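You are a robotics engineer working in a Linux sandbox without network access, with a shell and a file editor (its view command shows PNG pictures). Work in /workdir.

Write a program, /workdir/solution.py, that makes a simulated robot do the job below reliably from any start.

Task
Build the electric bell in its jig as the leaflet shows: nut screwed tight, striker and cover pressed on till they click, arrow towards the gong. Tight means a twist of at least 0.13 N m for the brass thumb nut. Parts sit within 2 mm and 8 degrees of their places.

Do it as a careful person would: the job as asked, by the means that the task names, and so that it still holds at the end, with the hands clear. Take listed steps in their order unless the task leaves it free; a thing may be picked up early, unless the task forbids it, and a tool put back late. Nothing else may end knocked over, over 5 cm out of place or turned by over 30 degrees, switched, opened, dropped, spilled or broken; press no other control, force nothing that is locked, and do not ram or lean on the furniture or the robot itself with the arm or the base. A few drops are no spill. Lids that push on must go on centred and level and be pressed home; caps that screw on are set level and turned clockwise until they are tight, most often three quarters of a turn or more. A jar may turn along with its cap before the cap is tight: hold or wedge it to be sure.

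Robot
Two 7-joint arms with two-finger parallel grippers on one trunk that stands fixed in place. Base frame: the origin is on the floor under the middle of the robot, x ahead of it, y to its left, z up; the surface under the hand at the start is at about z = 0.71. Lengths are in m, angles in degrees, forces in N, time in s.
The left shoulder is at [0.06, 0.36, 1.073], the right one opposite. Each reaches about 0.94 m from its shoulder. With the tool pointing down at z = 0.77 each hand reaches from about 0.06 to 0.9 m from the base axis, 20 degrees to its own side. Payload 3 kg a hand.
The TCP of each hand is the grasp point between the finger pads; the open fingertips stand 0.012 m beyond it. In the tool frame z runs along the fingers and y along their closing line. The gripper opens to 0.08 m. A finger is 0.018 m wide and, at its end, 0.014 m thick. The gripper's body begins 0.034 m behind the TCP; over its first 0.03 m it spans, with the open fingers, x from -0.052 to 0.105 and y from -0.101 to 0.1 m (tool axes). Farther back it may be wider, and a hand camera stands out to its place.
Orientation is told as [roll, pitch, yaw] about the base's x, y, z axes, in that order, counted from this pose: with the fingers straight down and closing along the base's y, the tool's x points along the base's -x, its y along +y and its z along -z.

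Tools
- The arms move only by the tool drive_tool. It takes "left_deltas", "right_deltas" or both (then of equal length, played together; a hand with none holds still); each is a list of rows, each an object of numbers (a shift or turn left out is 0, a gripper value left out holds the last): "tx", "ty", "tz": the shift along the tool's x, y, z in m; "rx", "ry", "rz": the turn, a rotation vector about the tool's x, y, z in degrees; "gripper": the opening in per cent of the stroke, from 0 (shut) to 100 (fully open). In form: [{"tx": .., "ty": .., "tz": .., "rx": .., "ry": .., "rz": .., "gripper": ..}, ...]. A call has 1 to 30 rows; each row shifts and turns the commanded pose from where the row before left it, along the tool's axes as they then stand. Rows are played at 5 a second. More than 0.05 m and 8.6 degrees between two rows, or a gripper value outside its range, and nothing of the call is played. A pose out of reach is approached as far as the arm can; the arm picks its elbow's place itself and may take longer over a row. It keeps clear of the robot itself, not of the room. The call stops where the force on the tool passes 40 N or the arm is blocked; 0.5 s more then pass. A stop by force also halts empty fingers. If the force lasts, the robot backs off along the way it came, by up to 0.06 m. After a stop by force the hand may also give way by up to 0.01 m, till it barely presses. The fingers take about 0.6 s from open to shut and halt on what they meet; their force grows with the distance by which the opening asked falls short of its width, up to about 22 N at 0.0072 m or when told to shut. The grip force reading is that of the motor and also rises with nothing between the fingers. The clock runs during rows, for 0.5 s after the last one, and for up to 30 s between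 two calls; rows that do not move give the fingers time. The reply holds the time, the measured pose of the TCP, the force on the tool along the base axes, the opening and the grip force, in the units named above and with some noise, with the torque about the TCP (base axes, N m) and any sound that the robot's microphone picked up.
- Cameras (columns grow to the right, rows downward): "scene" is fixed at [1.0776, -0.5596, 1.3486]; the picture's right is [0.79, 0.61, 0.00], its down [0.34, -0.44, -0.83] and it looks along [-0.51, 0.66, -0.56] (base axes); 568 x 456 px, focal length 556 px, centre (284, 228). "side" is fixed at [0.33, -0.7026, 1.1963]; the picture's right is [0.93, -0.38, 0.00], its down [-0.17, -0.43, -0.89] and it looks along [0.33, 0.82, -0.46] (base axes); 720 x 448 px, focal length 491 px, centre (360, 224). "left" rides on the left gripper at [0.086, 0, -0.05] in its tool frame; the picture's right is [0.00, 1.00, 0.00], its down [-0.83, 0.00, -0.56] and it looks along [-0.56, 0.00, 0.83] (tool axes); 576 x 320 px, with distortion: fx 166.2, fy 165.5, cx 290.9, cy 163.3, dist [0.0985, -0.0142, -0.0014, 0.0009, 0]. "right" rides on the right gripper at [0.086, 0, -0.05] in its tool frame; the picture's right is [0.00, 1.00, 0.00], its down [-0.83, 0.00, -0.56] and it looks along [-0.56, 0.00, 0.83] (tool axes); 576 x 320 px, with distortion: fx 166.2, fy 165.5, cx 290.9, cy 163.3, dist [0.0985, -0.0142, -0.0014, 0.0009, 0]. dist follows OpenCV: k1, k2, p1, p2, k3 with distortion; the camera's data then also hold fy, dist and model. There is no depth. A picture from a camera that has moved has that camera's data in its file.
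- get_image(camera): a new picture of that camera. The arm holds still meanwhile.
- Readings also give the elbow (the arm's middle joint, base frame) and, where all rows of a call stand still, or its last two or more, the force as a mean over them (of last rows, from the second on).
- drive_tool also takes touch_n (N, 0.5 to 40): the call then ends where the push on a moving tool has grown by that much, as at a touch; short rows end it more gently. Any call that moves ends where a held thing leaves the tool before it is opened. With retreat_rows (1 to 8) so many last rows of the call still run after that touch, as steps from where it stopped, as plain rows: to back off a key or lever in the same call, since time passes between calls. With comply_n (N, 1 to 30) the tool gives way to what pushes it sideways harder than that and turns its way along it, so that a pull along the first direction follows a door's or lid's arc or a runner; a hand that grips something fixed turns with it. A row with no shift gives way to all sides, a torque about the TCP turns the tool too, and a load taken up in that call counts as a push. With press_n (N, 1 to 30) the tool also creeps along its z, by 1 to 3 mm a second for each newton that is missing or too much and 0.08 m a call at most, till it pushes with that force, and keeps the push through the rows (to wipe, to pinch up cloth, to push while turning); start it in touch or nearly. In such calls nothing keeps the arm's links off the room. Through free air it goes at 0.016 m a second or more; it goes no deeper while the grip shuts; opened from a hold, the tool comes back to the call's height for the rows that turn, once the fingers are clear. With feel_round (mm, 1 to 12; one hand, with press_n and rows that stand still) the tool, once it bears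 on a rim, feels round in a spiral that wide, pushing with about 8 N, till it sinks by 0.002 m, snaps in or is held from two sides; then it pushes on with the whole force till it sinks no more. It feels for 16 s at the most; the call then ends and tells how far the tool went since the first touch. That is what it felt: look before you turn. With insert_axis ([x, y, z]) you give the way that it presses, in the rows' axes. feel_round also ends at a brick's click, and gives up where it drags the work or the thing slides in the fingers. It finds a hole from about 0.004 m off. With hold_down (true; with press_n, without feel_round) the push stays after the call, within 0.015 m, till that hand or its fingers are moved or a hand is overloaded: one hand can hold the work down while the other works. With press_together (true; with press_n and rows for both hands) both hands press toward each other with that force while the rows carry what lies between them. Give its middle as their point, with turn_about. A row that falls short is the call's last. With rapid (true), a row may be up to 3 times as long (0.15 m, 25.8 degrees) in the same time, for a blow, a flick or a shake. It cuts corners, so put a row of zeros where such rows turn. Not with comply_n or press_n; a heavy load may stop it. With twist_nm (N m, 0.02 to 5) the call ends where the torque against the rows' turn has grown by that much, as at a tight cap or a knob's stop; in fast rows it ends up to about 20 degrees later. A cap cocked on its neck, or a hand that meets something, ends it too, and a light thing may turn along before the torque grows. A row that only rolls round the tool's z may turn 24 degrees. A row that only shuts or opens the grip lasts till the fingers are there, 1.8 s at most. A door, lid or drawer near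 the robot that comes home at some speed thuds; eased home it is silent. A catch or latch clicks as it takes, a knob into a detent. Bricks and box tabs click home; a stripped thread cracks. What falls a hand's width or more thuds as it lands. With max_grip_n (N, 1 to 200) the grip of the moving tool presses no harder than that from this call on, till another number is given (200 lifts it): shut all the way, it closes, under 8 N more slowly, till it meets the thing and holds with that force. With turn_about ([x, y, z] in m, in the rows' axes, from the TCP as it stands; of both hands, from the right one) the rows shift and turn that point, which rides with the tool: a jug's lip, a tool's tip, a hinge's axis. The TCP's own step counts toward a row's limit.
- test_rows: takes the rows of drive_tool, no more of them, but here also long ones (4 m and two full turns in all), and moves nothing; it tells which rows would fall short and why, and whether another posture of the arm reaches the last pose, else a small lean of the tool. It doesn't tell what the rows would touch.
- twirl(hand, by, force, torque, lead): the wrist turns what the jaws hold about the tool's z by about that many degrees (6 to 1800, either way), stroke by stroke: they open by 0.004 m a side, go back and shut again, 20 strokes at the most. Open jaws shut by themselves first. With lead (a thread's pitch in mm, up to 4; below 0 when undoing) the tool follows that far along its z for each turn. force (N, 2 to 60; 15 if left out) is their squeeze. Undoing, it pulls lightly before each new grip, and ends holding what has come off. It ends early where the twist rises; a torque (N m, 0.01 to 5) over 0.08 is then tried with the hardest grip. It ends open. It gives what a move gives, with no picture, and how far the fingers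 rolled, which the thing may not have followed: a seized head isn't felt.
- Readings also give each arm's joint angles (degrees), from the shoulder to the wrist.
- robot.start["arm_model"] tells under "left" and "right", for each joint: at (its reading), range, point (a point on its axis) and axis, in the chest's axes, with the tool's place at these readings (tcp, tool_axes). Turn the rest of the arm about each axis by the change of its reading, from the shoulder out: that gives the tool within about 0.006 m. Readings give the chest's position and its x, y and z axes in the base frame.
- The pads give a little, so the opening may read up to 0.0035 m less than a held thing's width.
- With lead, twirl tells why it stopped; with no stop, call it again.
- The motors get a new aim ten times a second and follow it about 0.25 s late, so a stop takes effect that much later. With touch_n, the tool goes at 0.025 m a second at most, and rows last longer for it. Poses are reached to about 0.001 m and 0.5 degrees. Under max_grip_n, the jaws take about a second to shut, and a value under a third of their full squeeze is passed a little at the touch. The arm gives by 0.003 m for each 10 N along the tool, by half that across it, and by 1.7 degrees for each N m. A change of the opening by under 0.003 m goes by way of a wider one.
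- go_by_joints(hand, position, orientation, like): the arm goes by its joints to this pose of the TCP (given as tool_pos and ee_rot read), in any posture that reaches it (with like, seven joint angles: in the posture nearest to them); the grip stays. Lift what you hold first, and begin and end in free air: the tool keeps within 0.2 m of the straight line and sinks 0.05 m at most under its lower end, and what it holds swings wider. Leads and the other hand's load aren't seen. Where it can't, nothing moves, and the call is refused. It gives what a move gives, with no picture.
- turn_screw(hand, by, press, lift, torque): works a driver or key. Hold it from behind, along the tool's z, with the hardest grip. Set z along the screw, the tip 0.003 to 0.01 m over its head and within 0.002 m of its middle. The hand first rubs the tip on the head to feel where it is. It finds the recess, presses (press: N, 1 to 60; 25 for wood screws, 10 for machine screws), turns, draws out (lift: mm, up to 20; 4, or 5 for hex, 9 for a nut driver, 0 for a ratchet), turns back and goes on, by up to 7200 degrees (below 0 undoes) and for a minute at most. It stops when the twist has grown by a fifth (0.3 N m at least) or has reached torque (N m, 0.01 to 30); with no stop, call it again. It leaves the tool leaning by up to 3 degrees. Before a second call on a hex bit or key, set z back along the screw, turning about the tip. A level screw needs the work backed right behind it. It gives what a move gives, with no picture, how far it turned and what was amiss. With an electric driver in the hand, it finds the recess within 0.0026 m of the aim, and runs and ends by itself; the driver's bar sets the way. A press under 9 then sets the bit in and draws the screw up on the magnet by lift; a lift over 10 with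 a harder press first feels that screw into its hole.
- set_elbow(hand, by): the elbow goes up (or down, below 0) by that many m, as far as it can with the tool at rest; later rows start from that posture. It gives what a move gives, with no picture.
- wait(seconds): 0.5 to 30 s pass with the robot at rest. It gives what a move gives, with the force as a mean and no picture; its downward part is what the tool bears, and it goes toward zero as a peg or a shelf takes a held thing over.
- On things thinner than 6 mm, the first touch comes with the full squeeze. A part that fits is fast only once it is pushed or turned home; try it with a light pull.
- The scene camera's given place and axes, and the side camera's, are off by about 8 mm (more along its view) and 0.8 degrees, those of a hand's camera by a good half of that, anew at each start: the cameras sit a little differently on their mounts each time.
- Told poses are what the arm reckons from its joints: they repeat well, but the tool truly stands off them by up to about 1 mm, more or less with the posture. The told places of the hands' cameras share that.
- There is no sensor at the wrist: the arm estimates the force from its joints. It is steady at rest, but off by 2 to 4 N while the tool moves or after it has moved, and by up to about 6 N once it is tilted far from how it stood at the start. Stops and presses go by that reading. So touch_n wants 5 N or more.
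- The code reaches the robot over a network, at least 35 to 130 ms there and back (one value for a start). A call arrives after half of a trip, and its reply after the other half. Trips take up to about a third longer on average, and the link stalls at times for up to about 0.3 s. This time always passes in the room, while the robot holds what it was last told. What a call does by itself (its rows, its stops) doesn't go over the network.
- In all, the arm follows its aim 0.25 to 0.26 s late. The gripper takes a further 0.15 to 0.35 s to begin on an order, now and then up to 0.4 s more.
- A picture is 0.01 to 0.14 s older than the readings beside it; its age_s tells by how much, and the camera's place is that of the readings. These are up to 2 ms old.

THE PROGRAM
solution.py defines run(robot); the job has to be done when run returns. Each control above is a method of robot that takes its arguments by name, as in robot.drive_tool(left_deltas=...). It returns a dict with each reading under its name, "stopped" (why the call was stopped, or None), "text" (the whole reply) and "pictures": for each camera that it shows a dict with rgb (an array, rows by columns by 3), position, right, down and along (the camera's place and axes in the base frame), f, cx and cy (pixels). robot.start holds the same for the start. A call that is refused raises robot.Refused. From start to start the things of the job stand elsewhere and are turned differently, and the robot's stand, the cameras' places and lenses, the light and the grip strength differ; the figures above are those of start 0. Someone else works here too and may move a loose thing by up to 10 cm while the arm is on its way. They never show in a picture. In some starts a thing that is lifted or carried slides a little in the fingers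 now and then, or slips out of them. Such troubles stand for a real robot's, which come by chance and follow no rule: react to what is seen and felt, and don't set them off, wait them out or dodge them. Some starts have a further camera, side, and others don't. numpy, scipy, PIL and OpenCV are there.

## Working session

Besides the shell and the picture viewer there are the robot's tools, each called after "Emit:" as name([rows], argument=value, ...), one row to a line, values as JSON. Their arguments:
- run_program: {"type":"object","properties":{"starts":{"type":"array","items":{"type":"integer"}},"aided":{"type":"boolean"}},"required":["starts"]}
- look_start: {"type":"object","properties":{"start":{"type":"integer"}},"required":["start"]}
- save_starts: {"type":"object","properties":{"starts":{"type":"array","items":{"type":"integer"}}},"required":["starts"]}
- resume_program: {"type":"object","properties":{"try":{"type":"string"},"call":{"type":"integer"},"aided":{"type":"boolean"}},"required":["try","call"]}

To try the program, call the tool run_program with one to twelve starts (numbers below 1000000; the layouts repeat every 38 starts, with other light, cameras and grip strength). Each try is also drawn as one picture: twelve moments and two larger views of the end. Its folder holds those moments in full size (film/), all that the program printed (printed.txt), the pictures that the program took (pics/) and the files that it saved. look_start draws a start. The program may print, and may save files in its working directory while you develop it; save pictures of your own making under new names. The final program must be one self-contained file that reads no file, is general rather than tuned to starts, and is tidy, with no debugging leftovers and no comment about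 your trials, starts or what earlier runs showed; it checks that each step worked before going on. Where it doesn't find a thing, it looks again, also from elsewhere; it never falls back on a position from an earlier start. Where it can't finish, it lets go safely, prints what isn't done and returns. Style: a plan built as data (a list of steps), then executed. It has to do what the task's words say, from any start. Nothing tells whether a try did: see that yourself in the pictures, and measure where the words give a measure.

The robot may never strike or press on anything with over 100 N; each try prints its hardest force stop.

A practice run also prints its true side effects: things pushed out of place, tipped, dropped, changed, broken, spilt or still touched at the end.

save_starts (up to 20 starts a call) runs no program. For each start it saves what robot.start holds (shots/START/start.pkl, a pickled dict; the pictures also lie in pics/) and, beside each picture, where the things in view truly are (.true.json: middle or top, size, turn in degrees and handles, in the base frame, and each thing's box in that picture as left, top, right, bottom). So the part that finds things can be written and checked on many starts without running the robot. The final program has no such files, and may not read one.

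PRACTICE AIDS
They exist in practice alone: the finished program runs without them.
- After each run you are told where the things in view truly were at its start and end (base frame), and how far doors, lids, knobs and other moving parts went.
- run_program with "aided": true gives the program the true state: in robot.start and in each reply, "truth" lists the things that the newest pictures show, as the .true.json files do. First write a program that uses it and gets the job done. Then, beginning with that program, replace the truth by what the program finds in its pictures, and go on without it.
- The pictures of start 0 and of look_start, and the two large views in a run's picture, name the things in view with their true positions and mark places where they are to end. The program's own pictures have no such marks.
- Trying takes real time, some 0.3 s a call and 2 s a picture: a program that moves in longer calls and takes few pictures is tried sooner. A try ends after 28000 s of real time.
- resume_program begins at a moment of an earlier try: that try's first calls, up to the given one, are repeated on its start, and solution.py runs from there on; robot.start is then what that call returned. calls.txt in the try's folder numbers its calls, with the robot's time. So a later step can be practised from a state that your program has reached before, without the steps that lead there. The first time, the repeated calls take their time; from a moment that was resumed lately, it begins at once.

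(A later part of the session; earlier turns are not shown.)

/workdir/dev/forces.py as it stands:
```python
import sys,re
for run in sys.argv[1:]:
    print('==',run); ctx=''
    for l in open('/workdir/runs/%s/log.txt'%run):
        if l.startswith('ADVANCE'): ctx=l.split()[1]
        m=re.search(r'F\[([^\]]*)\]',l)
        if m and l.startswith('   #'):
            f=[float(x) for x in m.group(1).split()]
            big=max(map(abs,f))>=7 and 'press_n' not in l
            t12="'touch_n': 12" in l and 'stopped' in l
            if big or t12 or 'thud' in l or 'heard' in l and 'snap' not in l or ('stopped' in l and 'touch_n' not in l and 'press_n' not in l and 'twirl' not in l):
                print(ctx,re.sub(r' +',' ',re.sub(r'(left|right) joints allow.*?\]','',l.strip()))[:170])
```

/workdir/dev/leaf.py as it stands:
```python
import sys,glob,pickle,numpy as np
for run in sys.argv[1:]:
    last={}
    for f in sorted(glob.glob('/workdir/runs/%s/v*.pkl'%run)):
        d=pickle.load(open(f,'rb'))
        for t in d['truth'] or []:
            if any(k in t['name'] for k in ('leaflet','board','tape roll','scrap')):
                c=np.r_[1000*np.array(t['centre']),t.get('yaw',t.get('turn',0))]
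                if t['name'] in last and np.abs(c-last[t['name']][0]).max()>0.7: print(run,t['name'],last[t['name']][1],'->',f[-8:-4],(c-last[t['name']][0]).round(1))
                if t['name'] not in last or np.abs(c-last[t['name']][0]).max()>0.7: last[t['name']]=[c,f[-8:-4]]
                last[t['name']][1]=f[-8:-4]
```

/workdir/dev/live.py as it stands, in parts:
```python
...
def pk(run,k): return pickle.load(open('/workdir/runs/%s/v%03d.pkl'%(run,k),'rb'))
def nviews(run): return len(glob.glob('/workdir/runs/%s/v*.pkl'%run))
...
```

Emit:
run_program(starts=[24,34,15,16,22,23,27,32,35], aided=true)

```text
start 24: the program ran to its end; ended at 859 s after 369 calls; force stops 0; side effects: none; picture: runs/019_start24/film.png
truly, at the start (base frame, m): iron yoke middle [0.621, 0.196, 0.724], turned 144.0 degrees; bell coil middle [0.367, 0.279, 0.719], turned -171.0 degrees; bell coil middle [0.367, 0.322, 0.719], turned -77.0 degrees; white gong spacer middle [0.508, -0.211, 0.719], turned -23.0 degrees; chrome gong middle [0.379, -0.044, 0.731], turned 101.0 degrees; brass thumb nut middle [0.361, 0.124, 0.717], turned -35.0 degrees; bell striker middle [0.579, 0.074, 0.725], turned -5.0 degrees; red bell cover middle [0.434, -0.189, 0.746], turned 158.0 degrees; wound coil middle [0.848, -0.126, 0.937], turned -90.0 degrees; wound coil middle [0.848, -0.226, 0.937], turned -90.0 degrees; wound coil middle [0.848, -0.026, 0.937], turned -90.0 degrees; tape strip middle [0.757, -0.125, 0.8], turned -85.0 degrees; tape strip middle [0.758, -0.103, 0.8], turned -85.0 degrees; tape strip length middle [0.77, -0.124, 0.8], turned to -0.1 degrees (shut 0.0, open 110.0); tape strip length middle [0.77, -0.102, 0.8], turned to -0.1 degrees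 (shut 0.0, open 110.0); tape strip length middle [0.782, -0.123, 0.8], turned to 0.1 degrees (shut 0.0, open 110.0)
truly, at the end (base frame, m): iron yoke middle [0.485, 0.102, 0.747], turned 90.0 degrees; bell coil middle [0.469, 0.103, 0.75], turned 91.0 degrees; bell coil middle [0.499, 0.103, 0.75], turned -89.0 degrees; chrome gong middle [0.485, 0.037, 0.744], turned -11.0 degrees; brass thumb nut middle [0.485, 0.037, 0.759], turned 151.0 degrees; bell striker middle [0.485, 0.095, 0.764], turned -91.0 degrees; red bell cover middle [0.485, 0.112, 0.757], turned -90.0 degrees; bell leaflet middle [0.487, 0.566, 0.843], turned -91.0 degrees; taped coil middle [0.13, 0.86, 0.757], turned -43.0 degrees; taped coil middle [0.085, 0.855, 0.757], turned 57.0 degrees
truly, parts that move: tape strip length turns from 0 (shut) to 110 (open) degrees: -0.1 at the start, -0.1 to -0.1 on the way, -0.1 at the end; tape strip length turns from 0 (shut) to 110 (open) degrees: -0.1 at the start, -0.1 to -0.1 on the way, -0.1 at the end; tape strip length turns from 0 (shut) to 110 (open) degrees: 0.1 at the start, 0.1 to 0.1 on the way, 0.1 at the end; tape strip length turns from 0 (shut) to 110 (open) degrees: -0.1 at the start, -0.1 to -0.1 on the way, -0.1 at the end; tape strip length turns from 0 (shut) to 110 (open) degrees: 0.1 at the start, 0.1 to 0.1 on the way, 0.1 at the end; tape strip length turns from 0 (shut) to 110 (open) degrees: -0 at the start, -0 to -0 on the way, -0 at the end; tape strip end turns from 0 (shut) to 110 (open) degrees: -0 at the start, -0 to -0 on the way, -0 at the end; turret clamp lever turns from 0 (shut) to 55 (open) degrees: -0 at the start, -0 to -0 on the way, -0 at the end
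coil: no clear way for the right hand
The bell is built.
real 1830 cpu 265 MB 310

start 34: the program ran to its end; ended at 891 s after 391 calls; force stops 0; side effects: none; picture: runs/019_start34/film.png
truly, at the start (base frame, m): iron yoke middle [0.526, 0.015, 0.739], turned -65.0 degrees; bell coil middle [0.309, 0.13, 0.722], turned 113.0 degrees; bell coil middle [0.377, 0.221, 0.734], turned 21.0 degrees; white gong spacer middle [0.552, -0.032, 0.719], turned -55.0 degrees; chrome gong middle [0.529, -0.289, 0.727], turned -173.0 degrees; brass thumb nut middle [0.462, -0.335, 0.717], turned -109.0 degrees; bell striker middle [0.495, 0.153, 0.731], turned 170.0 degrees; red bell cover middle [0.564, -0.109, 0.745], turned 83.0 degrees; tape strip middle [0.707, -0.225, 0.8], turned -85.0 degrees; tape strip middle [0.708, -0.203, 0.8], turned -85.0 degrees; tape strip length middle [0.72, -0.224, 0.8], turned to -0.1 degrees (shut 0.0, open 110.0); tape strip length middle [0.72, -0.202, 0.8], turned to -0.1 degrees (shut 0.0, open 110.0); wound coil middle [0.798, -0.226, 0.937], turned -90.0 degrees; tape strip middle [0.71, -0.128, 0.8], turned -87.0 degrees; tape strip middle [0.707, 0.163, 0.8], turned -86.0 degrees; wound coil middle [0.798, -0.326, 0.937], turned -90.0 degrees
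truly, at the end (base frame, m): iron yoke middle [0.435, 0.003, 0.747], turned -90.0 degrees; bell coil middle [0.419, 0.003, 0.75], turned 91.0 degrees; bell coil middle [0.449, 0.003, 0.75], turned -89.0 degrees; white gong spacer middle [0.435, -0.062, 0.742], turned -170.0 degrees; chrome gong middle [0.435, -0.062, 0.744], turned -27.0 degrees; brass thumb nut middle [0.435, -0.062, 0.759], turned -12.0 degrees; bell striker middle [0.435, -0.004, 0.764], turned -90.0 degrees; red bell cover middle [0.435, 0.013, 0.757], turned -90.0 degrees; bell leaflet middle [0.437, 0.466, 0.843], turned -91.0 degrees; taped coil middle [0.08, 0.76, 0.757], turned -43.0 degrees; taped coil middle [0.035, 0.755, 0.757], turned 57.0 degrees; taped coil middle [0.055, 0.795, 0.757], turned -36.0 degrees
truly, parts that move: tape strip length turns from 0 (shut) to 110 (open) degrees: -0.1 at the start, -0.1 to -0.1 on the way, -0.1 at the end; tape strip length turns from 0 (shut) to 110 (open) degrees: -0.1 at the start, -0.1 to -0.1 on the way, -0.1 at the end; tape strip length turns from 0 (shut) to 110 (open) degrees: -0.1 at the start, -0.1 to -0.1 on the way, -0.1 at the end; tape strip length turns from 0 (shut) to 110 (open) degrees: -0.1 at the start, -0.1 to -0.1 on the way, -0.1 at the end; tape strip length turns from 0 (shut) to 110 (open) degrees: -0.1 at the start, -0.1 to -0.1 on the way, -0.1 at the end; tape strip length turns from 0 (shut) to 110 (open) degrees: 0.1 at the start, 0.1 to 0.1 on the way, 0.1 at the end; tape strip length turns from 0 (shut) to 110 (open) degrees: 0.1 at the start, 0.1 to 0.1 on the way, 0.1 at the end; tape strip length turns from 0 (shut) to 110 (open) degrees: -0 at the start, -0 to -0 on the way, -0 at the end
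The bell is built.
real 1858 cpu 232 MB 309

start 15: the program ran to its end; ended at 856 s after 379 calls; force stops 0; side effects: none; picture: runs/019_start15/film.png
truly, at the start (base frame, m): iron yoke middle [0.368, -0.104, 0.733], turned -52.0 degrees; bell coil middle [0.558, 0.172, 0.734], turned -6.0 degrees; bell coil middle [0.553, 0.029, 0.734], turned 123.0 degrees; white gong spacer middle [0.558, -0.063, 0.734], turned 59.0 degrees; chrome gong middle [0.538, -0.387, 0.718], turned 104.0 degrees; brass thumb nut middle [0.596, -0.192, 0.717], turned -41.0 degrees; bell striker middle [0.481, 0.106, 0.736], turned 76.0 degrees; red bell cover middle [0.521, -0.253, 0.748], turned -84.0 degrees; wound coil middle [0.848, 0.124, 0.937], turned -90.0 degrees; wound coil middle [0.848, 0.024, 0.937], turned -90.0 degrees; tape strip middle [0.757, 0.113, 0.8], turned -86.0 degrees; turret clamp lever middle [0.872, 0.22, 0.914], turned to -0.0 degrees (shut 0.0, open 55.0); tape strip middle [0.759, 0.07, 0.8], turned -86.0 degrees; tape strip middle [0.758, 0.056, 0.8], turned -86.0 degrees; tape strip length middle [0.771, 0.1, 0.8], turned to -0.1 degrees (shut 0.0, open 110.0); wound coil middle [0.848, -0.076, 0.937], turned -90.0 degrees
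truly, at the end (base frame, m): iron yoke middle [0.485, -0.047, 0.747], turned -90.0 degrees; bell coil middle [0.47, -0.047, 0.75], turned -90.0 degrees; bell coil middle [0.5, -0.047, 0.75], turned 93.0 degrees; white gong spacer middle [0.485, -0.112, 0.742], turned 137.0 degrees; chrome gong middle [0.485, -0.113, 0.744], turned 145.0 degrees; brass thumb nut middle [0.485, -0.113, 0.759], turned 110.0 degrees; bell striker middle [0.486, -0.055, 0.764], turned -90.0 degrees; red bell cover middle [0.485, -0.038, 0.757], turned -90.0 degrees; taped coil middle [0.13, 0.71, 0.757], turned -43.0 degrees; taped coil middle [0.085, 0.705, 0.757], turned 57.0 degrees; taped coil middle [0.105, 0.745, 0.757], turned -36.0 degrees; taped coil middle [0.04, 0.71, 0.757], turned 18.0 degrees; taped coil middle [0.06, 0.75, 0.757], turned -73.0 degrees; bell leaflet middle [0.475, 0.418, 0.843], turned -90.0 degrees; taped coil middle [-0.01, 0.7, 0.757], turned -80.0 degrees; taped coil middle [0.03, 0.79, 0.757], turned 41.0 degrees
truly, parts that move: turret clamp lever turns from 0 (shut) to 55 (open) degrees: -0 at the start, -0 to -0 on the way, -0 at the end; tape strip length turns from 0 (shut) to 110 (open) degrees: -0.1 at the start, -0.1 to -0.1 on the way, -0.1 at the end; tape strip length turns from 0 (shut) to 110 (open) degrees: 0.1 at the start, 0.1 to 0.1 on the way, 0.1 at the end; tape strip length turns from 0 (shut) to 110 (open) degrees: -0 at the start, -0 to -0 on the way, -0 at the end; tape strip length turns from 0 (shut) to 110 (open) degrees: 0.1 at the start, 0.1 to 0.1 on the way, 0.1 at the end; tape strip end turns from 0 (shut) to 110 (open) degrees: 71.7 at the start, 71.7 to 71.7 on the way, 71.7 at the end; tape strip length turns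 from 0 (shut) to 110 (open) degrees: -0.1 at the start, -0.1 to -0.1 on the way, -0.1 at the end; tape strip length turns from 0 (shut) to 110 (open) degrees: -0.1 at the start, -0.1 to -0.1 on the way, -0.1 at the end
The bell is built.
real 1815 cpu 255 MB 303

start 16: the program ran to its end; ended at 846 s after 388 calls; force stops 0; side effects: none; picture: runs/019_start16/film.png
truly, at the start (base frame, m): iron yoke middle [0.497, 0.026, 0.739], turned 63.0 degrees; bell coil middle [0.679, -0.049, 0.734], turned -113.0 degrees; bell coil middle [0.722, 0.014, 0.719], turned -179.0 degrees; white gong spacer middle [0.489, -0.16, 0.734], turned -99.0 degrees; chrome gong middle [0.5, -0.264, 0.733], turned -139.0 degrees; brass thumb nut middle [0.684, -0.104, 0.732], turned 25.0 degrees; bell striker middle [0.632, 0.133, 0.738], turned 151.0 degrees; red bell cover middle [0.566, -0.381, 0.733], turned 74.0 degrees; black bell base middle [0.585, -0.077, 0.747], turned -90.0 degrees; bell board middle [0.585, -0.077, 0.724], turned -90.0 degrees; bell leaflet middle [0.575, 0.415, 0.843], turned -91.0 degrees; started masking tape roll middle [0.776, -0.216, 0.714], turned -90.0 degrees; tape strip middle [0.858, -0.253, 0.8], turned -85.0 degrees; tape strip middle [0.857, -0.275, 0.8], turned -85.0 degrees; tape strip middle [0.86, -0.179, 0.8], turned -87.0 degrees; tape strip middle [0.859, -0.163, 0.8], turned -87.0 degrees
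truly, at the end (base frame, m): iron yoke middle [0.585, -0.048, 0.747], turned 90.0 degrees; bell coil middle [0.6, -0.048, 0.75], turned -89.0 degrees; bell coil middle [0.57, -0.048, 0.75], turned 90.0 degrees; white gong spacer middle [0.586, -0.113, 0.742], turned 54.0 degrees; chrome gong middle [0.586, -0.113, 0.744], turned 15.0 degrees; brass thumb nut middle [0.586, -0.113, 0.759], turned -108.0 degrees; bell striker middle [0.586, -0.055, 0.764], turned -90.0 degrees; red bell cover middle [0.586, -0.038, 0.757], turned -90.0 degrees; taped coil middle [0.23, 0.71, 0.757], turned -43.0 degrees; taped coil middle [0.185, 0.705, 0.757], turned 57.0 degrees; taped coil middle [0.205, 0.745, 0.757], turned -36.0 degrees; taped coil middle [0.14, 0.71, 0.757], turned 18.0 degrees; taped coil middle [0.16, 0.75, 0.757], turned -73.0 degrees; taped coil middle [0.09, 0.7, 0.757], turned -80.0 degrees; taped coil middle [0.105, 0.745, 0.757], turned -56.0 degrees; taped coil middle [0.13, 0.79, 0.757], turned 41.0 degrees
truly, parts that move: tape strip length turns from 0 (shut) to 110 (open) degrees: -0.1 at the start, -0.1 to -0.1 on the way, -0.1 at the end; tape strip length turns from 0 (shut) to 110 (open) degrees: -0.1 at the start, -0.1 to -0.1 on the way, -0.1 at the end; tape strip length turns from 0 (shut) to 110 (open) degrees: -0.1 at the start, -0.1 to -0.1 on the way, -0.1 at the end; tape strip length turns from 0 (shut) to 110 (open) degrees: -0.1 at the start, -0.1 to -0.1 on the way, -0.1 at the end; tape strip length turns from 0 (shut) to 110 (open) degrees: -0.1 at the start, -0.1 to -0.1 on the way, -0.1 at the end; tape strip length turns from 0 (shut) to 110 (open) degrees: -0.1 at the start, -0.1 to -0.1 on the way, -0.1 at the end; tape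 strip length turns from 0 (shut) to 110 (open) degrees: 0.1 at the start, 0.1 to 0.1 on the way, 0.1 at the end; tape strip length turns from 0 (shut) to 110 (open) degrees: 0.1 at the start, 0.1 to 0.1 on the way, 0.1 at the end
yoke: stopped in row 6 (left hand): the held thing left the tool; the commanded pose is now the measured one
yoke: the yoke is not in its seat
The bell is built.
real 1733 cpu 221 MB 307

start 22: the program ran to its end; ended at 929 s after 405 calls; force stops 0; side effects: none; picture: runs/019_start22/film.png
truly, at the start (base frame, m): iron yoke middle [0.47, 0.055, 0.734], turned 90.0 degrees; bell coil middle [0.49, -0.155, 0.734], turned 10.0 degrees; bell coil middle [0.565, -0.102, 0.734], turned 35.0 degrees; white gong spacer middle [0.604, -0.162, 0.734], turned -54.0 degrees; chrome gong middle [0.522, -0.29, 0.718], turned 58.0 degrees; brass thumb nut middle [0.513, -0.097, 0.732], turned -2.0 degrees; bell striker middle [0.722, 0.158, 0.72], turned 47.0 degrees; red bell cover middle [0.648, -0.28, 0.733], turned 63.0 degrees; wound coil middle [0.948, 0.124, 0.937], turned -90.0 degrees; tape strip middle [0.859, 0.141, 0.8], turned -86.0 degrees; wound coil middle [0.948, 0.224, 0.937], turned -90.0 degrees; tape strip middle [0.859, 0.126, 0.8], turned -86.0 degrees; tape strip middle [0.857, 0.112, 0.8], turned -87.0 degrees; tape strip middle [0.858, 0.097, 0.8], turned -87.0 degrees; tape strip middle [0.856, 0.081, 0.8], turned -87.0 degrees; tape strip length middle [0.869, 0.113, 0.8], turned to -0.1 degrees (shut 0.0, open 110.0)
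truly, at the end (base frame, m): iron yoke middle [0.585, 0.053, 0.747], turned -90.0 degrees; bell coil middle [0.6, 0.052, 0.75], turned 90.0 degrees; bell coil middle [0.57, 0.052, 0.75], turned -90.0 degrees; white gong spacer middle [0.586, -0.013, 0.742], turned -147.0 degrees; chrome gong middle [0.585, -0.013, 0.744], turned 23.0 degrees; brass thumb nut middle [0.585, -0.013, 0.759], turned -60.0 degrees; bell striker middle [0.585, 0.045, 0.764], turned -90.0 degrees; red bell cover middle [0.585, 0.062, 0.757], turned -90.0 degrees; taped coil middle [0.23, 0.81, 0.757], turned -43.0 degrees; taped coil middle [0.185, 0.805, 0.757], turned 57.0 degrees; taped coil middle [0.205, 0.845, 0.757], turned -36.0 degrees
truly, parts that move: tape strip length turns from 0 (shut) to 110 (open) degrees: -0.1 at the start, -0.1 to -0.1 on the way, -0.1 at the end; tape strip length turns from 0 (shut) to 110 (open) degrees: -0.1 at the start, -0.1 to -0.1 on the way, -0.1 at the end; tape strip length turns from 0 (shut) to 110 (open) degrees: -0.1 at the start, -0.1 to -0.1 on the way, -0.1 at the end; tape strip length turns from 0 (shut) to 110 (open) degrees: 0.1 at the start, 0.1 to 0.1 on the way, 0.1 at the end; tape strip length turns from 0 (shut) to 110 (open) degrees: 0.1 at the start, 0.1 to 0.1 on the way, 0.1 at the end; tape strip length turns from 0 (shut) to 110 (open) degrees: 0 at the start, 0 to 0 on the way, 0 at the end
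coil: stopped in row 13 (left hand): the held thing left the tool; the commanded pose is now the measured one
The bell is built.
real 1934 cpu 251 MB 306

start 23: the program ran to its end; ended at 877 s after 388 calls; force stops 0; side effects: none; picture: runs/019_start23/film.png
truly, at the start (base frame, m): iron yoke middle [0.611, 0.129, 0.739], turned 126.0 degrees; bell coil middle [0.611, -0.074, 0.734], turned -87.0 degrees; bell coil middle [0.415, 0.001, 0.719], turned 9.0 degrees; white gong spacer middle [0.616, -0.139, 0.734], turned -34.0 degrees; chrome gong middle [0.508, -0.118, 0.733], turned -168.0 degrees; brass thumb nut middle [0.661, -0.104, 0.717], turned -138.0 degrees; bell striker middle [0.579, 0.257, 0.735], turned 13.0 degrees; red bell cover middle [0.56, -0.202, 0.742], turned -91.0 degrees; bell leaflet middle [0.518, 0.553, 0.843], turned -89.0 degrees; brown scrap box middle [0.803, 0.456, 0.78], turned -86.0 degrees; tape strip middle [0.807, -0.125, 0.8], turned -85.0 degrees; tape strip middle [0.808, -0.103, 0.8], turned -85.0 degrees; tape strip length middle [0.82, -0.124, 0.8], turned to -0.1 degrees (shut 0.0, open 110.0); tape strip length middle [0.82, -0.102, 0.8], turned to -0.1 degrees (shut 0.0, open 110.0); started masking tape roll middle [0.726, -0.066, 0.714], turned -90.0 degrees; wound coil middle [0.898, 0.274, 0.937], turned -90.0 degrees
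truly, at the end (base frame, m): iron yoke middle [0.535, 0.103, 0.747], turned 90.0 degrees; bell coil middle [0.55, 0.102, 0.75], turned -90.0 degrees; bell coil middle [0.519, 0.102, 0.75], turned -90.0 degrees; white gong spacer middle [0.535, 0.037, 0.742], turned -38.0 degrees; chrome gong middle [0.535, 0.037, 0.744], turned -75.0 degrees; brass thumb nut middle [0.535, 0.037, 0.759], turned -140.0 degrees; bell striker middle [0.535, 0.095, 0.764], turned -90.0 degrees; red bell cover middle [0.535, 0.112, 0.757], turned -90.0 degrees; bell leaflet middle [0.518, 0.553, 0.843], turned -89.0 degrees; taped coil middle [0.18, 0.86, 0.757], turned -43.0 degrees; taped coil middle [0.135, 0.855, 0.757], turned 57.0 degrees; taped coil middle [0.09, 0.86, 0.757], turned 18.0 degrees; taped coil middle [0.155, 0.895, 0.757], turned -36.0 degrees
truly, parts that move: tape strip length turns from 0 (shut) to 110 (open) degrees: -0.1 at the start, -0.1 to -0.1 on the way, -0.1 at the end; tape strip length turns from 0 (shut) to 110 (open) degrees: -0.1 at the start, -0.1 to -0.1 on the way, -0.1 at the end; tape strip length turns from 0 (shut) to 110 (open) degrees: 0.1 at the start, 0.1 to 0.1 on the way, 0.1 at the end; tape strip length turns from 0 (shut) to 110 (open) degrees: 0.1 at the start, 0.1 to 0.1 on the way, 0.1 at the end; tape strip length turns from 0 (shut) to 110 (open) degrees: -0.1 at the start, -0.1 to -0.1 on the way, -0.1 at the end; tape strip length turns from 0 (shut) to 110 (open) degrees: -0.1 at the start, -0.1 to -0.1 on the way, -0.1 at the end; tape strip length turns from 0 (shut) to 110 (open) degrees: -0.1 at the start, -0.1 to -0.1 on the way, -0.1 at the end; tape strip length turns from 0 (shut) to 110 (open) degrees: -0.1 at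 the start, -0.1 to -0.1 on the way, -0.1 at the end
coil: stopped in row 18 (left hand): the held thing left the tool; the commanded pose is now the measured one
The bell is built.
real 1786 cpu 242 MB 307

start 27: the program ran to its end; ended at 892 s after 394 calls; force stops 0; side effects: none; picture: runs/019_start27/film.png
truly, at the start (base frame, m): iron yoke middle [0.548, 0.048, 0.734], turned 115.0 degrees; bell coil middle [0.53, 0.102, 0.734], turned 125.0 degrees; bell coil middle [0.355, 0.021, 0.734], turned -176.0 degrees; white gong spacer middle [0.341, -0.208, 0.734], turned -156.0 degrees; chrome gong middle [0.464, -0.246, 0.727], turned 1.0 degrees; brass thumb nut middle [0.555, -0.152, 0.717], turned 127.0 degrees; bell striker middle [0.536, 0.189, 0.726], turned -140.0 degrees; red bell cover middle [0.565, -0.039, 0.743], turned 44.0 degrees; wound coil middle [0.798, -0.276, 0.937], turned -90.0 degrees; wound coil middle [0.798, -0.176, 0.937], turned -90.0 degrees; tape strip middle [0.707, -0.175, 0.8], turned -85.0 degrees; tape strip length middle [0.72, -0.174, 0.8], turned to -0.1 degrees (shut 0.0, open 110.0); tape strip middle [0.708, -0.153, 0.8], turned -85.0 degrees; tape strip length middle [0.732, -0.173, 0.8], turned to 0.1 degrees (shut 0.0, open 110.0); tape strip length middle [0.72, -0.152, 0.8], turned to -0.1 degrees (shut 0.0, open 110.0); tape strip length middle [0.743, -0.172, 0.8], turned to 0.0 degrees (shut 0.0, open 110.0)
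truly, at the end (base frame, m): iron yoke middle [0.436, 0.052, 0.747], turned -90.0 degrees; bell coil middle [0.421, 0.053, 0.75], turned -90.0 degrees; bell coil middle [0.45, 0.052, 0.75], turned -90.0 degrees; white gong spacer middle [0.436, -0.013, 0.742], turned -100.0 degrees; chrome gong middle [0.436, -0.013, 0.744], turned 177.0 degrees; brass thumb nut middle [0.435, -0.013, 0.759], turned 114.0 degrees; bell striker middle [0.436, 0.045, 0.764], turned -89.0 degrees; red bell cover middle [0.435, 0.062, 0.757], turned -90.0 degrees; bell leaflet middle [0.439, 0.504, 0.843], turned -91.0 degrees; taped coil middle [0.08, 0.81, 0.757], turned -43.0 degrees; taped coil middle [0.035, 0.805, 0.757], turned 57.0 degrees
truly, parts that move: tape strip length turns from 0 (shut) to 110 (open) degrees: -0.1 at the start, -0.1 to -0.1 on the way, -0.1 at the end; tape strip length turns from 0 (shut) to 110 (open) degrees: 0.1 at the start, 0.1 to 0.1 on the way, 0.1 at the end; tape strip length turns from 0 (shut) to 110 (open) degrees: -0.1 at the start, -0.1 to -0.1 on the way, -0.1 at the end; tape strip length turns from 0 (shut) to 110 (open) degrees: 0 at the start, 0 to 0 on the way, 0 at the end; tape strip length turns from 0 (shut) to 110 (open) degrees: -0.1 at the start, -0.1 to -0.1 on the way, -0.1 at the end; tape strip end turns from 0 (shut) to 110 (open) degrees: -0 at the start, -0 to -0 on the way, -0 at the end; turret handle turns from 0 (shut) to 180 (open) degrees: 0 at the start, 0 to 0 on the way, 0 at the end; tape strip length turns from 0 (shut) to 110 (open) degrees: -0.1 at the start, -0.1 to -0.1 on the way, -0.1 at the end
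yoke: the grip on the yoke did not close as it should
The bell is built.
real 1905 cpu 233 MB 305

start 32: the program ran to its end; ended at 756 s after 336 calls; force stops 0; side effects: none; picture: runs/019_start32/film.png
truly, at the start (base frame, m): iron yoke middle [0.568, 0.271, 0.739], turned 93.0 degrees; bell coil middle [0.619, 0.054, 0.734], turned 6.0 degrees; bell coil middle [0.449, 0.132, 0.734], turned -115.0 degrees; white gong spacer middle [0.423, -0.089, 0.719], turned -153.0 degrees; chrome gong middle [0.533, -0.222, 0.733], turned -74.0 degrees; brass thumb nut middle [0.517, -0.289, 0.717], turned 55.0 degrees; bell striker middle [0.531, 0.155, 0.731], turned 152.0 degrees; red bell cover middle [0.672, -0.027, 0.741], turned -98.0 degrees; bell leaflet middle [0.522, 0.507, 0.843], turned -91.0 degrees; wound coil middle [0.898, -0.176, 0.937], turned -90.0 degrees; wound coil middle [0.898, -0.076, 0.937], turned -90.0 degrees; wound coil middle [0.898, -0.276, 0.937], turned -90.0 degrees; wound coil middle [0.898, 0.024, 0.937], turned -90.0 degrees; brown scrap box middle [0.803, 0.406, 0.78], turned -86.0 degrees; broken bobbin middle [0.75, 0.37, 0.723], turned -90.0 degrees; started masking tape roll middle [0.726, -0.116, 0.714], turned -90.0 degrees
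truly, at the end (base frame, m): iron yoke middle [0.535, 0.052, 0.747], turned 90.0 degrees; bell coil middle [0.55, 0.052, 0.75], turned -90.0 degrees; bell coil middle [0.52, 0.052, 0.75], turned -90.0 degrees; white gong spacer middle [0.535, -0.013, 0.742], turned -68.0 degrees; chrome gong middle [0.535, -0.013, 0.744], turned -28.0 degrees; brass thumb nut middle [0.535, -0.013, 0.759], turned -35.0 degrees; bell striker middle [0.536, 0.045, 0.764], turned -90.0 degrees; red bell cover middle [0.536, 0.062, 0.757], turned -90.0 degrees; taped coil middle [0.135, 0.805, 0.757], turned 57.0 degrees; bell leaflet middle [0.522, 0.507, 0.843], turned -91.0 degrees; taped coil middle [0.09, 0.81, 0.757], turned 18.0 degrees; taped coil middle [0.11, 0.85, 0.757], turned -73.0 degrees; taped coil middle [0.04, 0.8, 0.757], turned -80.0 degrees
truly, parts that move: tape strip length turns from 0 (shut) to 110 (open) degrees: -0.1 at the start, -0.1 to -0.1 on the way, -0.1 at the end; tape strip length turns from 0 (shut) to 110 (open) degrees: -0.1 at the start, -0.1 to -0.1 on the way, -0.1 at the end; tape strip length turns from 0 (shut) to 110 (open) degrees: -0.1 at the start, -0.1 to -0.1 on the way, -0.1 at the end; tape strip length turns from 0 (shut) to 110 (open) degrees: -0.1 at the start, -0.1 to -0.1 on the way, -0.1 at the end; tape strip length turns from 0 (shut) to 110 (open) degrees: 0.1 at the start, 0.1 to 0.1 on the way, 0.1 at the end; tape strip length turns from 0 (shut) to 110 (open) degrees: -0.1 at the start, -0.1 to -0.1 on the way, -0.1 at the end; tape strip length turns from 0 (shut) to 110 (open) degrees: -0.1 at the start, -0.1 to -0.1 on the way, -0.1 at the end; tape strip length turns from 0 (shut) to 110 (open) degrees: -0.1 at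 the start, -0.1 to -0.1 on the way, -0.1 at the end
coil: the coil is not where it was
The bell is built.
real 1680 cpu 212 MB 304

start 35: the program ran to its end; ended at 746 s after 332 calls; force stops 0; side effects: none; picture: runs/019_start35/film.png
truly, at the start (base frame, m): iron yoke middle [0.672, 0.045, 0.724], turned -174.0 degrees; bell coil middle [0.438, 0.13, 0.734], turned -95.0 degrees; bell coil middle [0.437, 0.037, 0.734], turned -81.0 degrees; white gong spacer middle [0.613, -0.13, 0.734], turned -56.0 degrees; chrome gong middle [0.66, -0.257, 0.726], turned 169.0 degrees; brass thumb nut middle [0.49, -0.349, 0.717], turned 112.0 degrees; bell striker middle [0.673, 0.168, 0.723], turned 1.0 degrees; red bell cover middle [0.457, -0.214, 0.748], turned 94.0 degrees; black bell base middle [0.535, -0.027, 0.747], turned -90.0 degrees; bell board middle [0.535, -0.027, 0.724], turned -90.0 degrees; started masking tape roll middle [0.726, -0.166, 0.714], turned -90.0 degrees; tape strip middle [0.81, -0.128, 0.8], turned -87.0 degrees; tape strip middle [0.809, -0.113, 0.8], turned -87.0 degrees; tape strip middle [0.81, -0.099, 0.8], turned -86.0 degrees; wound coil middle [0.898, 0.174, 0.937], turned -90.0 degrees; tape strip length middle [0.822, -0.128, 0.8], turned to -0.1 degrees (shut 0.0, open 110.0)
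truly, at the end (base frame, m): iron yoke middle [0.535, 0.003, 0.747], turned 90.0 degrees; bell coil middle [0.549, 0.003, 0.75], turned -90.0 degrees; bell coil middle [0.519, 0.003, 0.75], turned -89.0 degrees; white gong spacer middle [0.535, -0.062, 0.742], turned -44.0 degrees; chrome gong middle [0.535, -0.062, 0.744], turned -97.0 degrees; brass thumb nut middle [0.535, -0.062, 0.759], turned 125.0 degrees; bell striker middle [0.535, -0.004, 0.764], turned -90.0 degrees; red bell cover middle [0.535, 0.013, 0.757], turned -89.0 degrees; taped coil middle [0.18, 0.76, 0.757], turned -43.0 degrees; taped coil middle [0.135, 0.755, 0.757], turned 57.0 degrees; taped coil middle [0.155, 0.795, 0.757], turned -36.0 degrees; taped coil middle [0.09, 0.76, 0.757], turned 18.0 degrees; taped coil middle [0.11, 0.8, 0.757], turned -73.0 degrees; taped coil middle [0.04, 0.75, 0.757], turned -80.0 degrees; bell leaflet middle [0.525, 0.468, 0.843], turned -90.0 degrees; taped coil middle [0.08, 0.84, 0.757], turned 41.0 degrees
truly, parts that move: tape strip length turns from 0 (shut) to 110 (open) degrees: -0.1 at the start, -0.1 to -0.1 on the way, -0.1 at the end; tape strip length turns from 0 (shut) to 110 (open) degrees: -0.1 at the start, -0.1 to -0.1 on the way, -0.1 at the end; tape strip length turns from 0 (shut) to 110 (open) degrees: -0.1 at the start, -0.1 to -0.1 on the way, -0.1 at the end; tape strip length turns from 0 (shut) to 110 (open) degrees: 0.1 at the start, 0.1 to 0.1 on the way, 0.1 at the end; tape strip end turns from 0 (shut) to 110 (open) degrees: -0 at the start, -0 to -0 on the way, -0 at the end; tape strip end turns from 0 (shut) to 110 (open) degrees: -0 at the start, -0 to -0 on the way, -0 at the end; tape strip end turns from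 0 (shut) to 110 (open) degrees: -0 at the start, -0 to -0 on the way, -0 at the end; tape strip length turns from 0 (shut) to 110 (open) degrees: -0.1 at the start, -0.1 to -0.1 on the way, -0.1 at the end
The bell is built.
real 1580 cpu 186 MB 309
```

```bash
cd /workdir; cd dev; cat > endst.py <<'E'
# last true place of each part, relative to the base, from the saved views
from live import *
for run in sys.argv[1:]:
    last={}
    for k in range(nviews(run)):
        for t in pk(run,k)['truth'] or []:
            if any(w in t['name'] for w in ('yoke','spacer','chrome','nut','striker','cover','bell base')): last[t['name']]=(k,t)
    b=np.array(last['black bell base'][1]['centre'])
    print(run,'; '.join('%s v%d %s t%s'%(n.split()[-1],k,(1000*(np.array(t['centre'])-b)).round().astype(int),t.get('tilt')) for n,(k,t) in sorted(last.items()) if 'base' not in n))
E
python3 endst.py 019_start24 019_start27; cd ..; grep -B8 -A8 "no way" runs/019_start24/log.txt | sed -E 's/(left|right) joints allow.*//' | cut -c1-260; grep -B12 -A12 "did not close" runs/019_start27/log.txt | sed -E 's/(left|right) joints allow.*//' | cut -c1-200
```

```text
019_start24 striker v64 [ 0 22 17] t0; nut v64 [  0 -36  12] t0; gong v64 [  0 -36  -3] t0; yoke v64 [ 0 29  0] t0; cover v64 [ 0 39 10] t0; spacer v64 [  0 -36  -5] t0
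019_start27 striker v68 [ 1 22 17] t0; nut v68 [  0 -36  12] t0; gong v68 [  1 -36  -3] t0; yoke v68 [ 1 29  0] t0; cover v68 [ 0 39 10] t0; spacer v68 [  1 -36  -5] t0
  move ('build_in', 'coil', 'right')
   #128 t318 r drive n14 g80  -> [-205.3  -112.87   85.69] F[-1. -2. -0.] w80.0 gf0 j[65 48 -1] 
   #129 t318 r drive n1 g80 {'touch_n': 12} -> [-205.1  -112.66   79.99] F[-2. -1. -0.] w80.0 gf0 j[65 48 -1] 
  view 28 right [-205.1  -112.76   80.19]
  find coil q1.49 seen 5211 [-206.6 -118.4   -5.5] tilt 0 was [-206.6 -118.4   -5.1] False
ADVANCE coil t319 found  (array([-206.6, -118.4,   -5.5]), 0)
  move ('build_in', 'coil', 'right')
  grip cost 2.7 pinch 0 turn 0 lean -5 aside 0 gap 14 width 23.8 z [-0.02  0.09 -1.  ]
  no way from [[0.76, 0.65, 0.01, -204.97], [0.65, -0.76, 0.01, -112.67], [0.01, -0.01, -1.0, 80.24]] to [[0.18, -0.98, -0.02, -205.72], [-0.98, -0.18, 0.09, -123.42], [-0.09, 0.0, -1.0, 53.3]] [ 65.1  48.2  -1.2  86.2  -0.1  45.7 -66. ]
   #132 t331 r drive n4 g-  -> [-180.88  -93.31  104.7 ] F[-2. -0.  0.] w80.0 gf0 j[63 44 -1] 
SETBACK no clear way for the right hand
ADVANCE coil t330 found  (array([-206.6, -118.4,   -5.5]), 0)
  move ('build_in', 'coil', 'right')
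   #133 t334 r drive n1 g80  -> [-192.99 -101.89   93.2 ] F[-2. -1.  0.] w80.0 gf0 j[64 46 -1] 
   #134 t335 r drive n1 g80 {'touch_n': 12} -> [-204.7  -113.36   79.69] F[-1. -1.  1.] w80.0 gf0 j[65 48 -1] 
  view 29 right [-204.5  -113.16   79.99]
  find coil q1.56 seen 5245 [-206.3 -118.4   -5.4] tilt 0 was [-206.6 -118.4   -5.5] False
ADVANCE coil t336 found  (array([-206.3, -118.4,   -5.4]), 0)
  move ('build_in', 'coil', 'right')
  grip cost 2.7 pinch 0 turn 180 lean 5 aside 0 gap 14 width 23.8 z [-0.01  0.09 -1.  ]
  no way from [[0.76, 0.65, 0.0, -204.85], [0.65, -0.76, 0.01, -112.91], [0.01, -0.01, -1.0, 79.93]] to [[-0.13, 0.99, -0.01, -205.65], [0.99, 0.13, 0.09, -123.45], [0.09, -0.0, -1.0, 53.31]] [ 64.5  48.   -0.6  86.7  -0.4  45.  -65.8]
   #137 t347 r drive n5 g-  -> [-180.48  -93.81  105.4 ] F[-2.  0. -0.] w80.0 gf0 j[62 43  0] 
SETBACK no clear way for the right hand
ADVANCE coil t347 found  (array([-206.3, -118.4,   -5.4]), 0)
  move ('build_in', 'coil', 'right')
   #138 t350 r drive n1 g80  -> [-192.99 -102.99   92.5 ] F[-2. -1.  1.] w80.0 gf0 j[64 46 -2] 
   #139 t352 r drive n1 g80 {'touch_n': 12} -> [-204.6  -112.46   79.89] F[-1. -1.  2.] w80.0 gf0 j[66 48 -2] 
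  view 30 right [-204.7  -112.66   79.99]
  find coil q1.51 seen 5296 [-206.5 -118.2   -5.5] tilt 0 was [-206.3 -118.4   -5.4] False
  view 11 left [-20.9  117.09  84.3 ]
  find yoke q0.93 seen 9257 [-25.7 112.3  10.2] tilt 30 was [-25.3 113.2  10.4] False
ADVANCE yoke t94 found  (array([-25.7, 112.3,  10.2]), 31)
  move ('shift', 'yoke', 'left')
  grip cost 0.3 pinch 0 turn 0 lean -30 aside 0 gap 14 width 37.0 z [ 0.45 -0.24 -0.86]
   #42 t109 l drive n9 g51 {'touch_n': 12} -> [-47.86 126.62  56.92] F[ 0. -1.  0.] w50.9 gf0 j[-13  44  38] 
  view 12 left [-47.66 126.42  56.92]
  last look [-0.08  0.44 -0.01] [-0.06 -0.03  0.05]
   #45 t114 l drive n15 g- {'touch_n': 7} -> [-27.76 115.9   17.8 ] F[-0.  0.  2.] w50.9 gf0 j[-10  49  36] 
   #46 t116 l drive n1 g0  -> [-27.86 115.99  17.9 ] F[-0.  0.  2.] w45.1 gf22 j[-10  49  36] 
   #47 t117 l drive n1 g51  -> [-27.86 115.99  17.9 ] F[0. 1. 2.] w50.9 gf0 j[-10  49  36] 
   #48 t119 l drive n6 g-  -> [-47.66 126.62  56.72] F[-0. -0. -1.] w50.9 gf0 j[-14  44  38] 
SETBACK the grip on the yoke did not close as it should
ADVANCE yoke t119 found  (array([-25.8, 112.7,  10.2]), 31)
  move ('shift', 'yoke', 'right')
   #49 t126 l drive n18 g-  -> [ 21.91 165.41 375.78] F[-1. -1.  0.] w50.9 gf0 j[11 19 26] 
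   #50 t129 l go_by n0 g- {'position': [0.25, 0.62, 1.1], 'orientation': [3.1805546814635168e-15, -1.2722218725854067e-14, 39.99999999999999], 'like': [-53.857566556128496, -42.939538645555146, -0.001
   #51 t132 r go_by n0 g- {'position': [0.6, 0.0, 1.1], 'orientation': [0.0, -1.2722218725854067e-14, 0.0], 'like': [33.692137130269515, 16.86814839781654, 4.720360342472415e-05, 91.73966168875232, -0
   #52 t135 r drive n10 g80  -> [-24.4  109.12  86.8 ] F[ 3. -0. -1.] w79.9 gf0 j[39 36  1] 
  view 13 right [-24.2  109.12  86.7 ]
   #55 t140 r drive n17 g80  -> [-21.71 113.62  86.51] F[ 3. -0. -1.] w79.9 gf0 j[21 38 20] 
  view 14 right [-21.71 113.42  86.61]
  find yoke q0.98 seen 8929 [-24.8 112.8  10.6] tilt 30 was [-25.8 112.7  10.2] False
ADVANCE yoke t141 found  (array([-24.8, 112.8,  10.6]), 31)
  move ('shift', 'yoke', 'right')
```

```bash
cd /workdir/dev && python3 leaf.py 019_start24 019_start34 019_start15 019_start16 019_start22 019_start23 019_start27 019_start32 019_start35 | tail; python3 forces.py 019_start24 019_start34 019_start15 019_start16 019_start22 019_start23 019_start27 019_start32 019_start35 | grep -v "^striker\|^cover\|held thing" | cut -c1-150; cd ..; for f in runs/019*/log.txt; do awk -v f=$f '/ADVANCE/{p=$2} /felt|pressed 10|pressed 30|clicks 0|twisted|refused|out of reach/{print f, p, $0}' $f; done | cut -c1-150
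```

```text
019_start34 bell board v014 -> v015 [-1.  1.  0.  0.]
== 019_start24
== 019_start34
== 019_start15
spacer #167 t388 l drive n1 g- {'touch_n': 8} -> [34.84 0.41 22.47] F[-2. 0. 11.] w17.5 gf21 j[36 46 12] 
spacer #168 t389 l drive n1 g- -> [34.84 0.41 22.47] F[-2. -0. 7.] w17.5 gf22 j[36 45 12] 
== 019_start16
== 019_start22
== 019_start23
== 019_start27
== 019_start32
spacer #152 t343 r drive n1 g- {'touch_n': 8} -> [39.68 0.27 22.67] F[-1. -3. 7.] w16.3 gf22 j[ 49 40 -12] 
== 019_start35
runs/019_start15/log.txt yoke   felt, left [-0.22 -0.71  0.88]
runs/019_start22/log.txt striker   felt, left [0.18 0.36 1.19]
runs/019_start23/log.txt gong   pressed 10 [-0.85  0.56 -1.04] clicks 0
runs/019_start34/log.txt yoke   felt, left [-1.79 -0.77  0.72]
```

```bash
cd /workdir && ls && wc -l src/*.py && cat dev/build.sh
```

```text
dev
log.txt
pics
runs
shots
solution.py
src
start0
tab.py
tab.txt
   222 src/a_geo.py
    74 src/b_kit.py
    70 src/c_kin.py
   185 src/d_view.py
    70 src/e_map.py
   264 src/f_hand.py
   297 src/g_find.py
   280 src/h_grip.py
   219 src/i_bench.py
   384 src/j_job.py
  2065 total
#!/bin/bash
# build.sh [extra files...] : concatenate src into solution.py
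cd /workdir; python3 - "$@" <<'P'
import sys,glob
fs=sorted(glob.glob('src/[a-z]_*.py'))+sys.argv[1:]
open('solution.py','w').write('\n\n'.join(open(f).read().rstrip('\n')+'\n' for f in fs))
P
```

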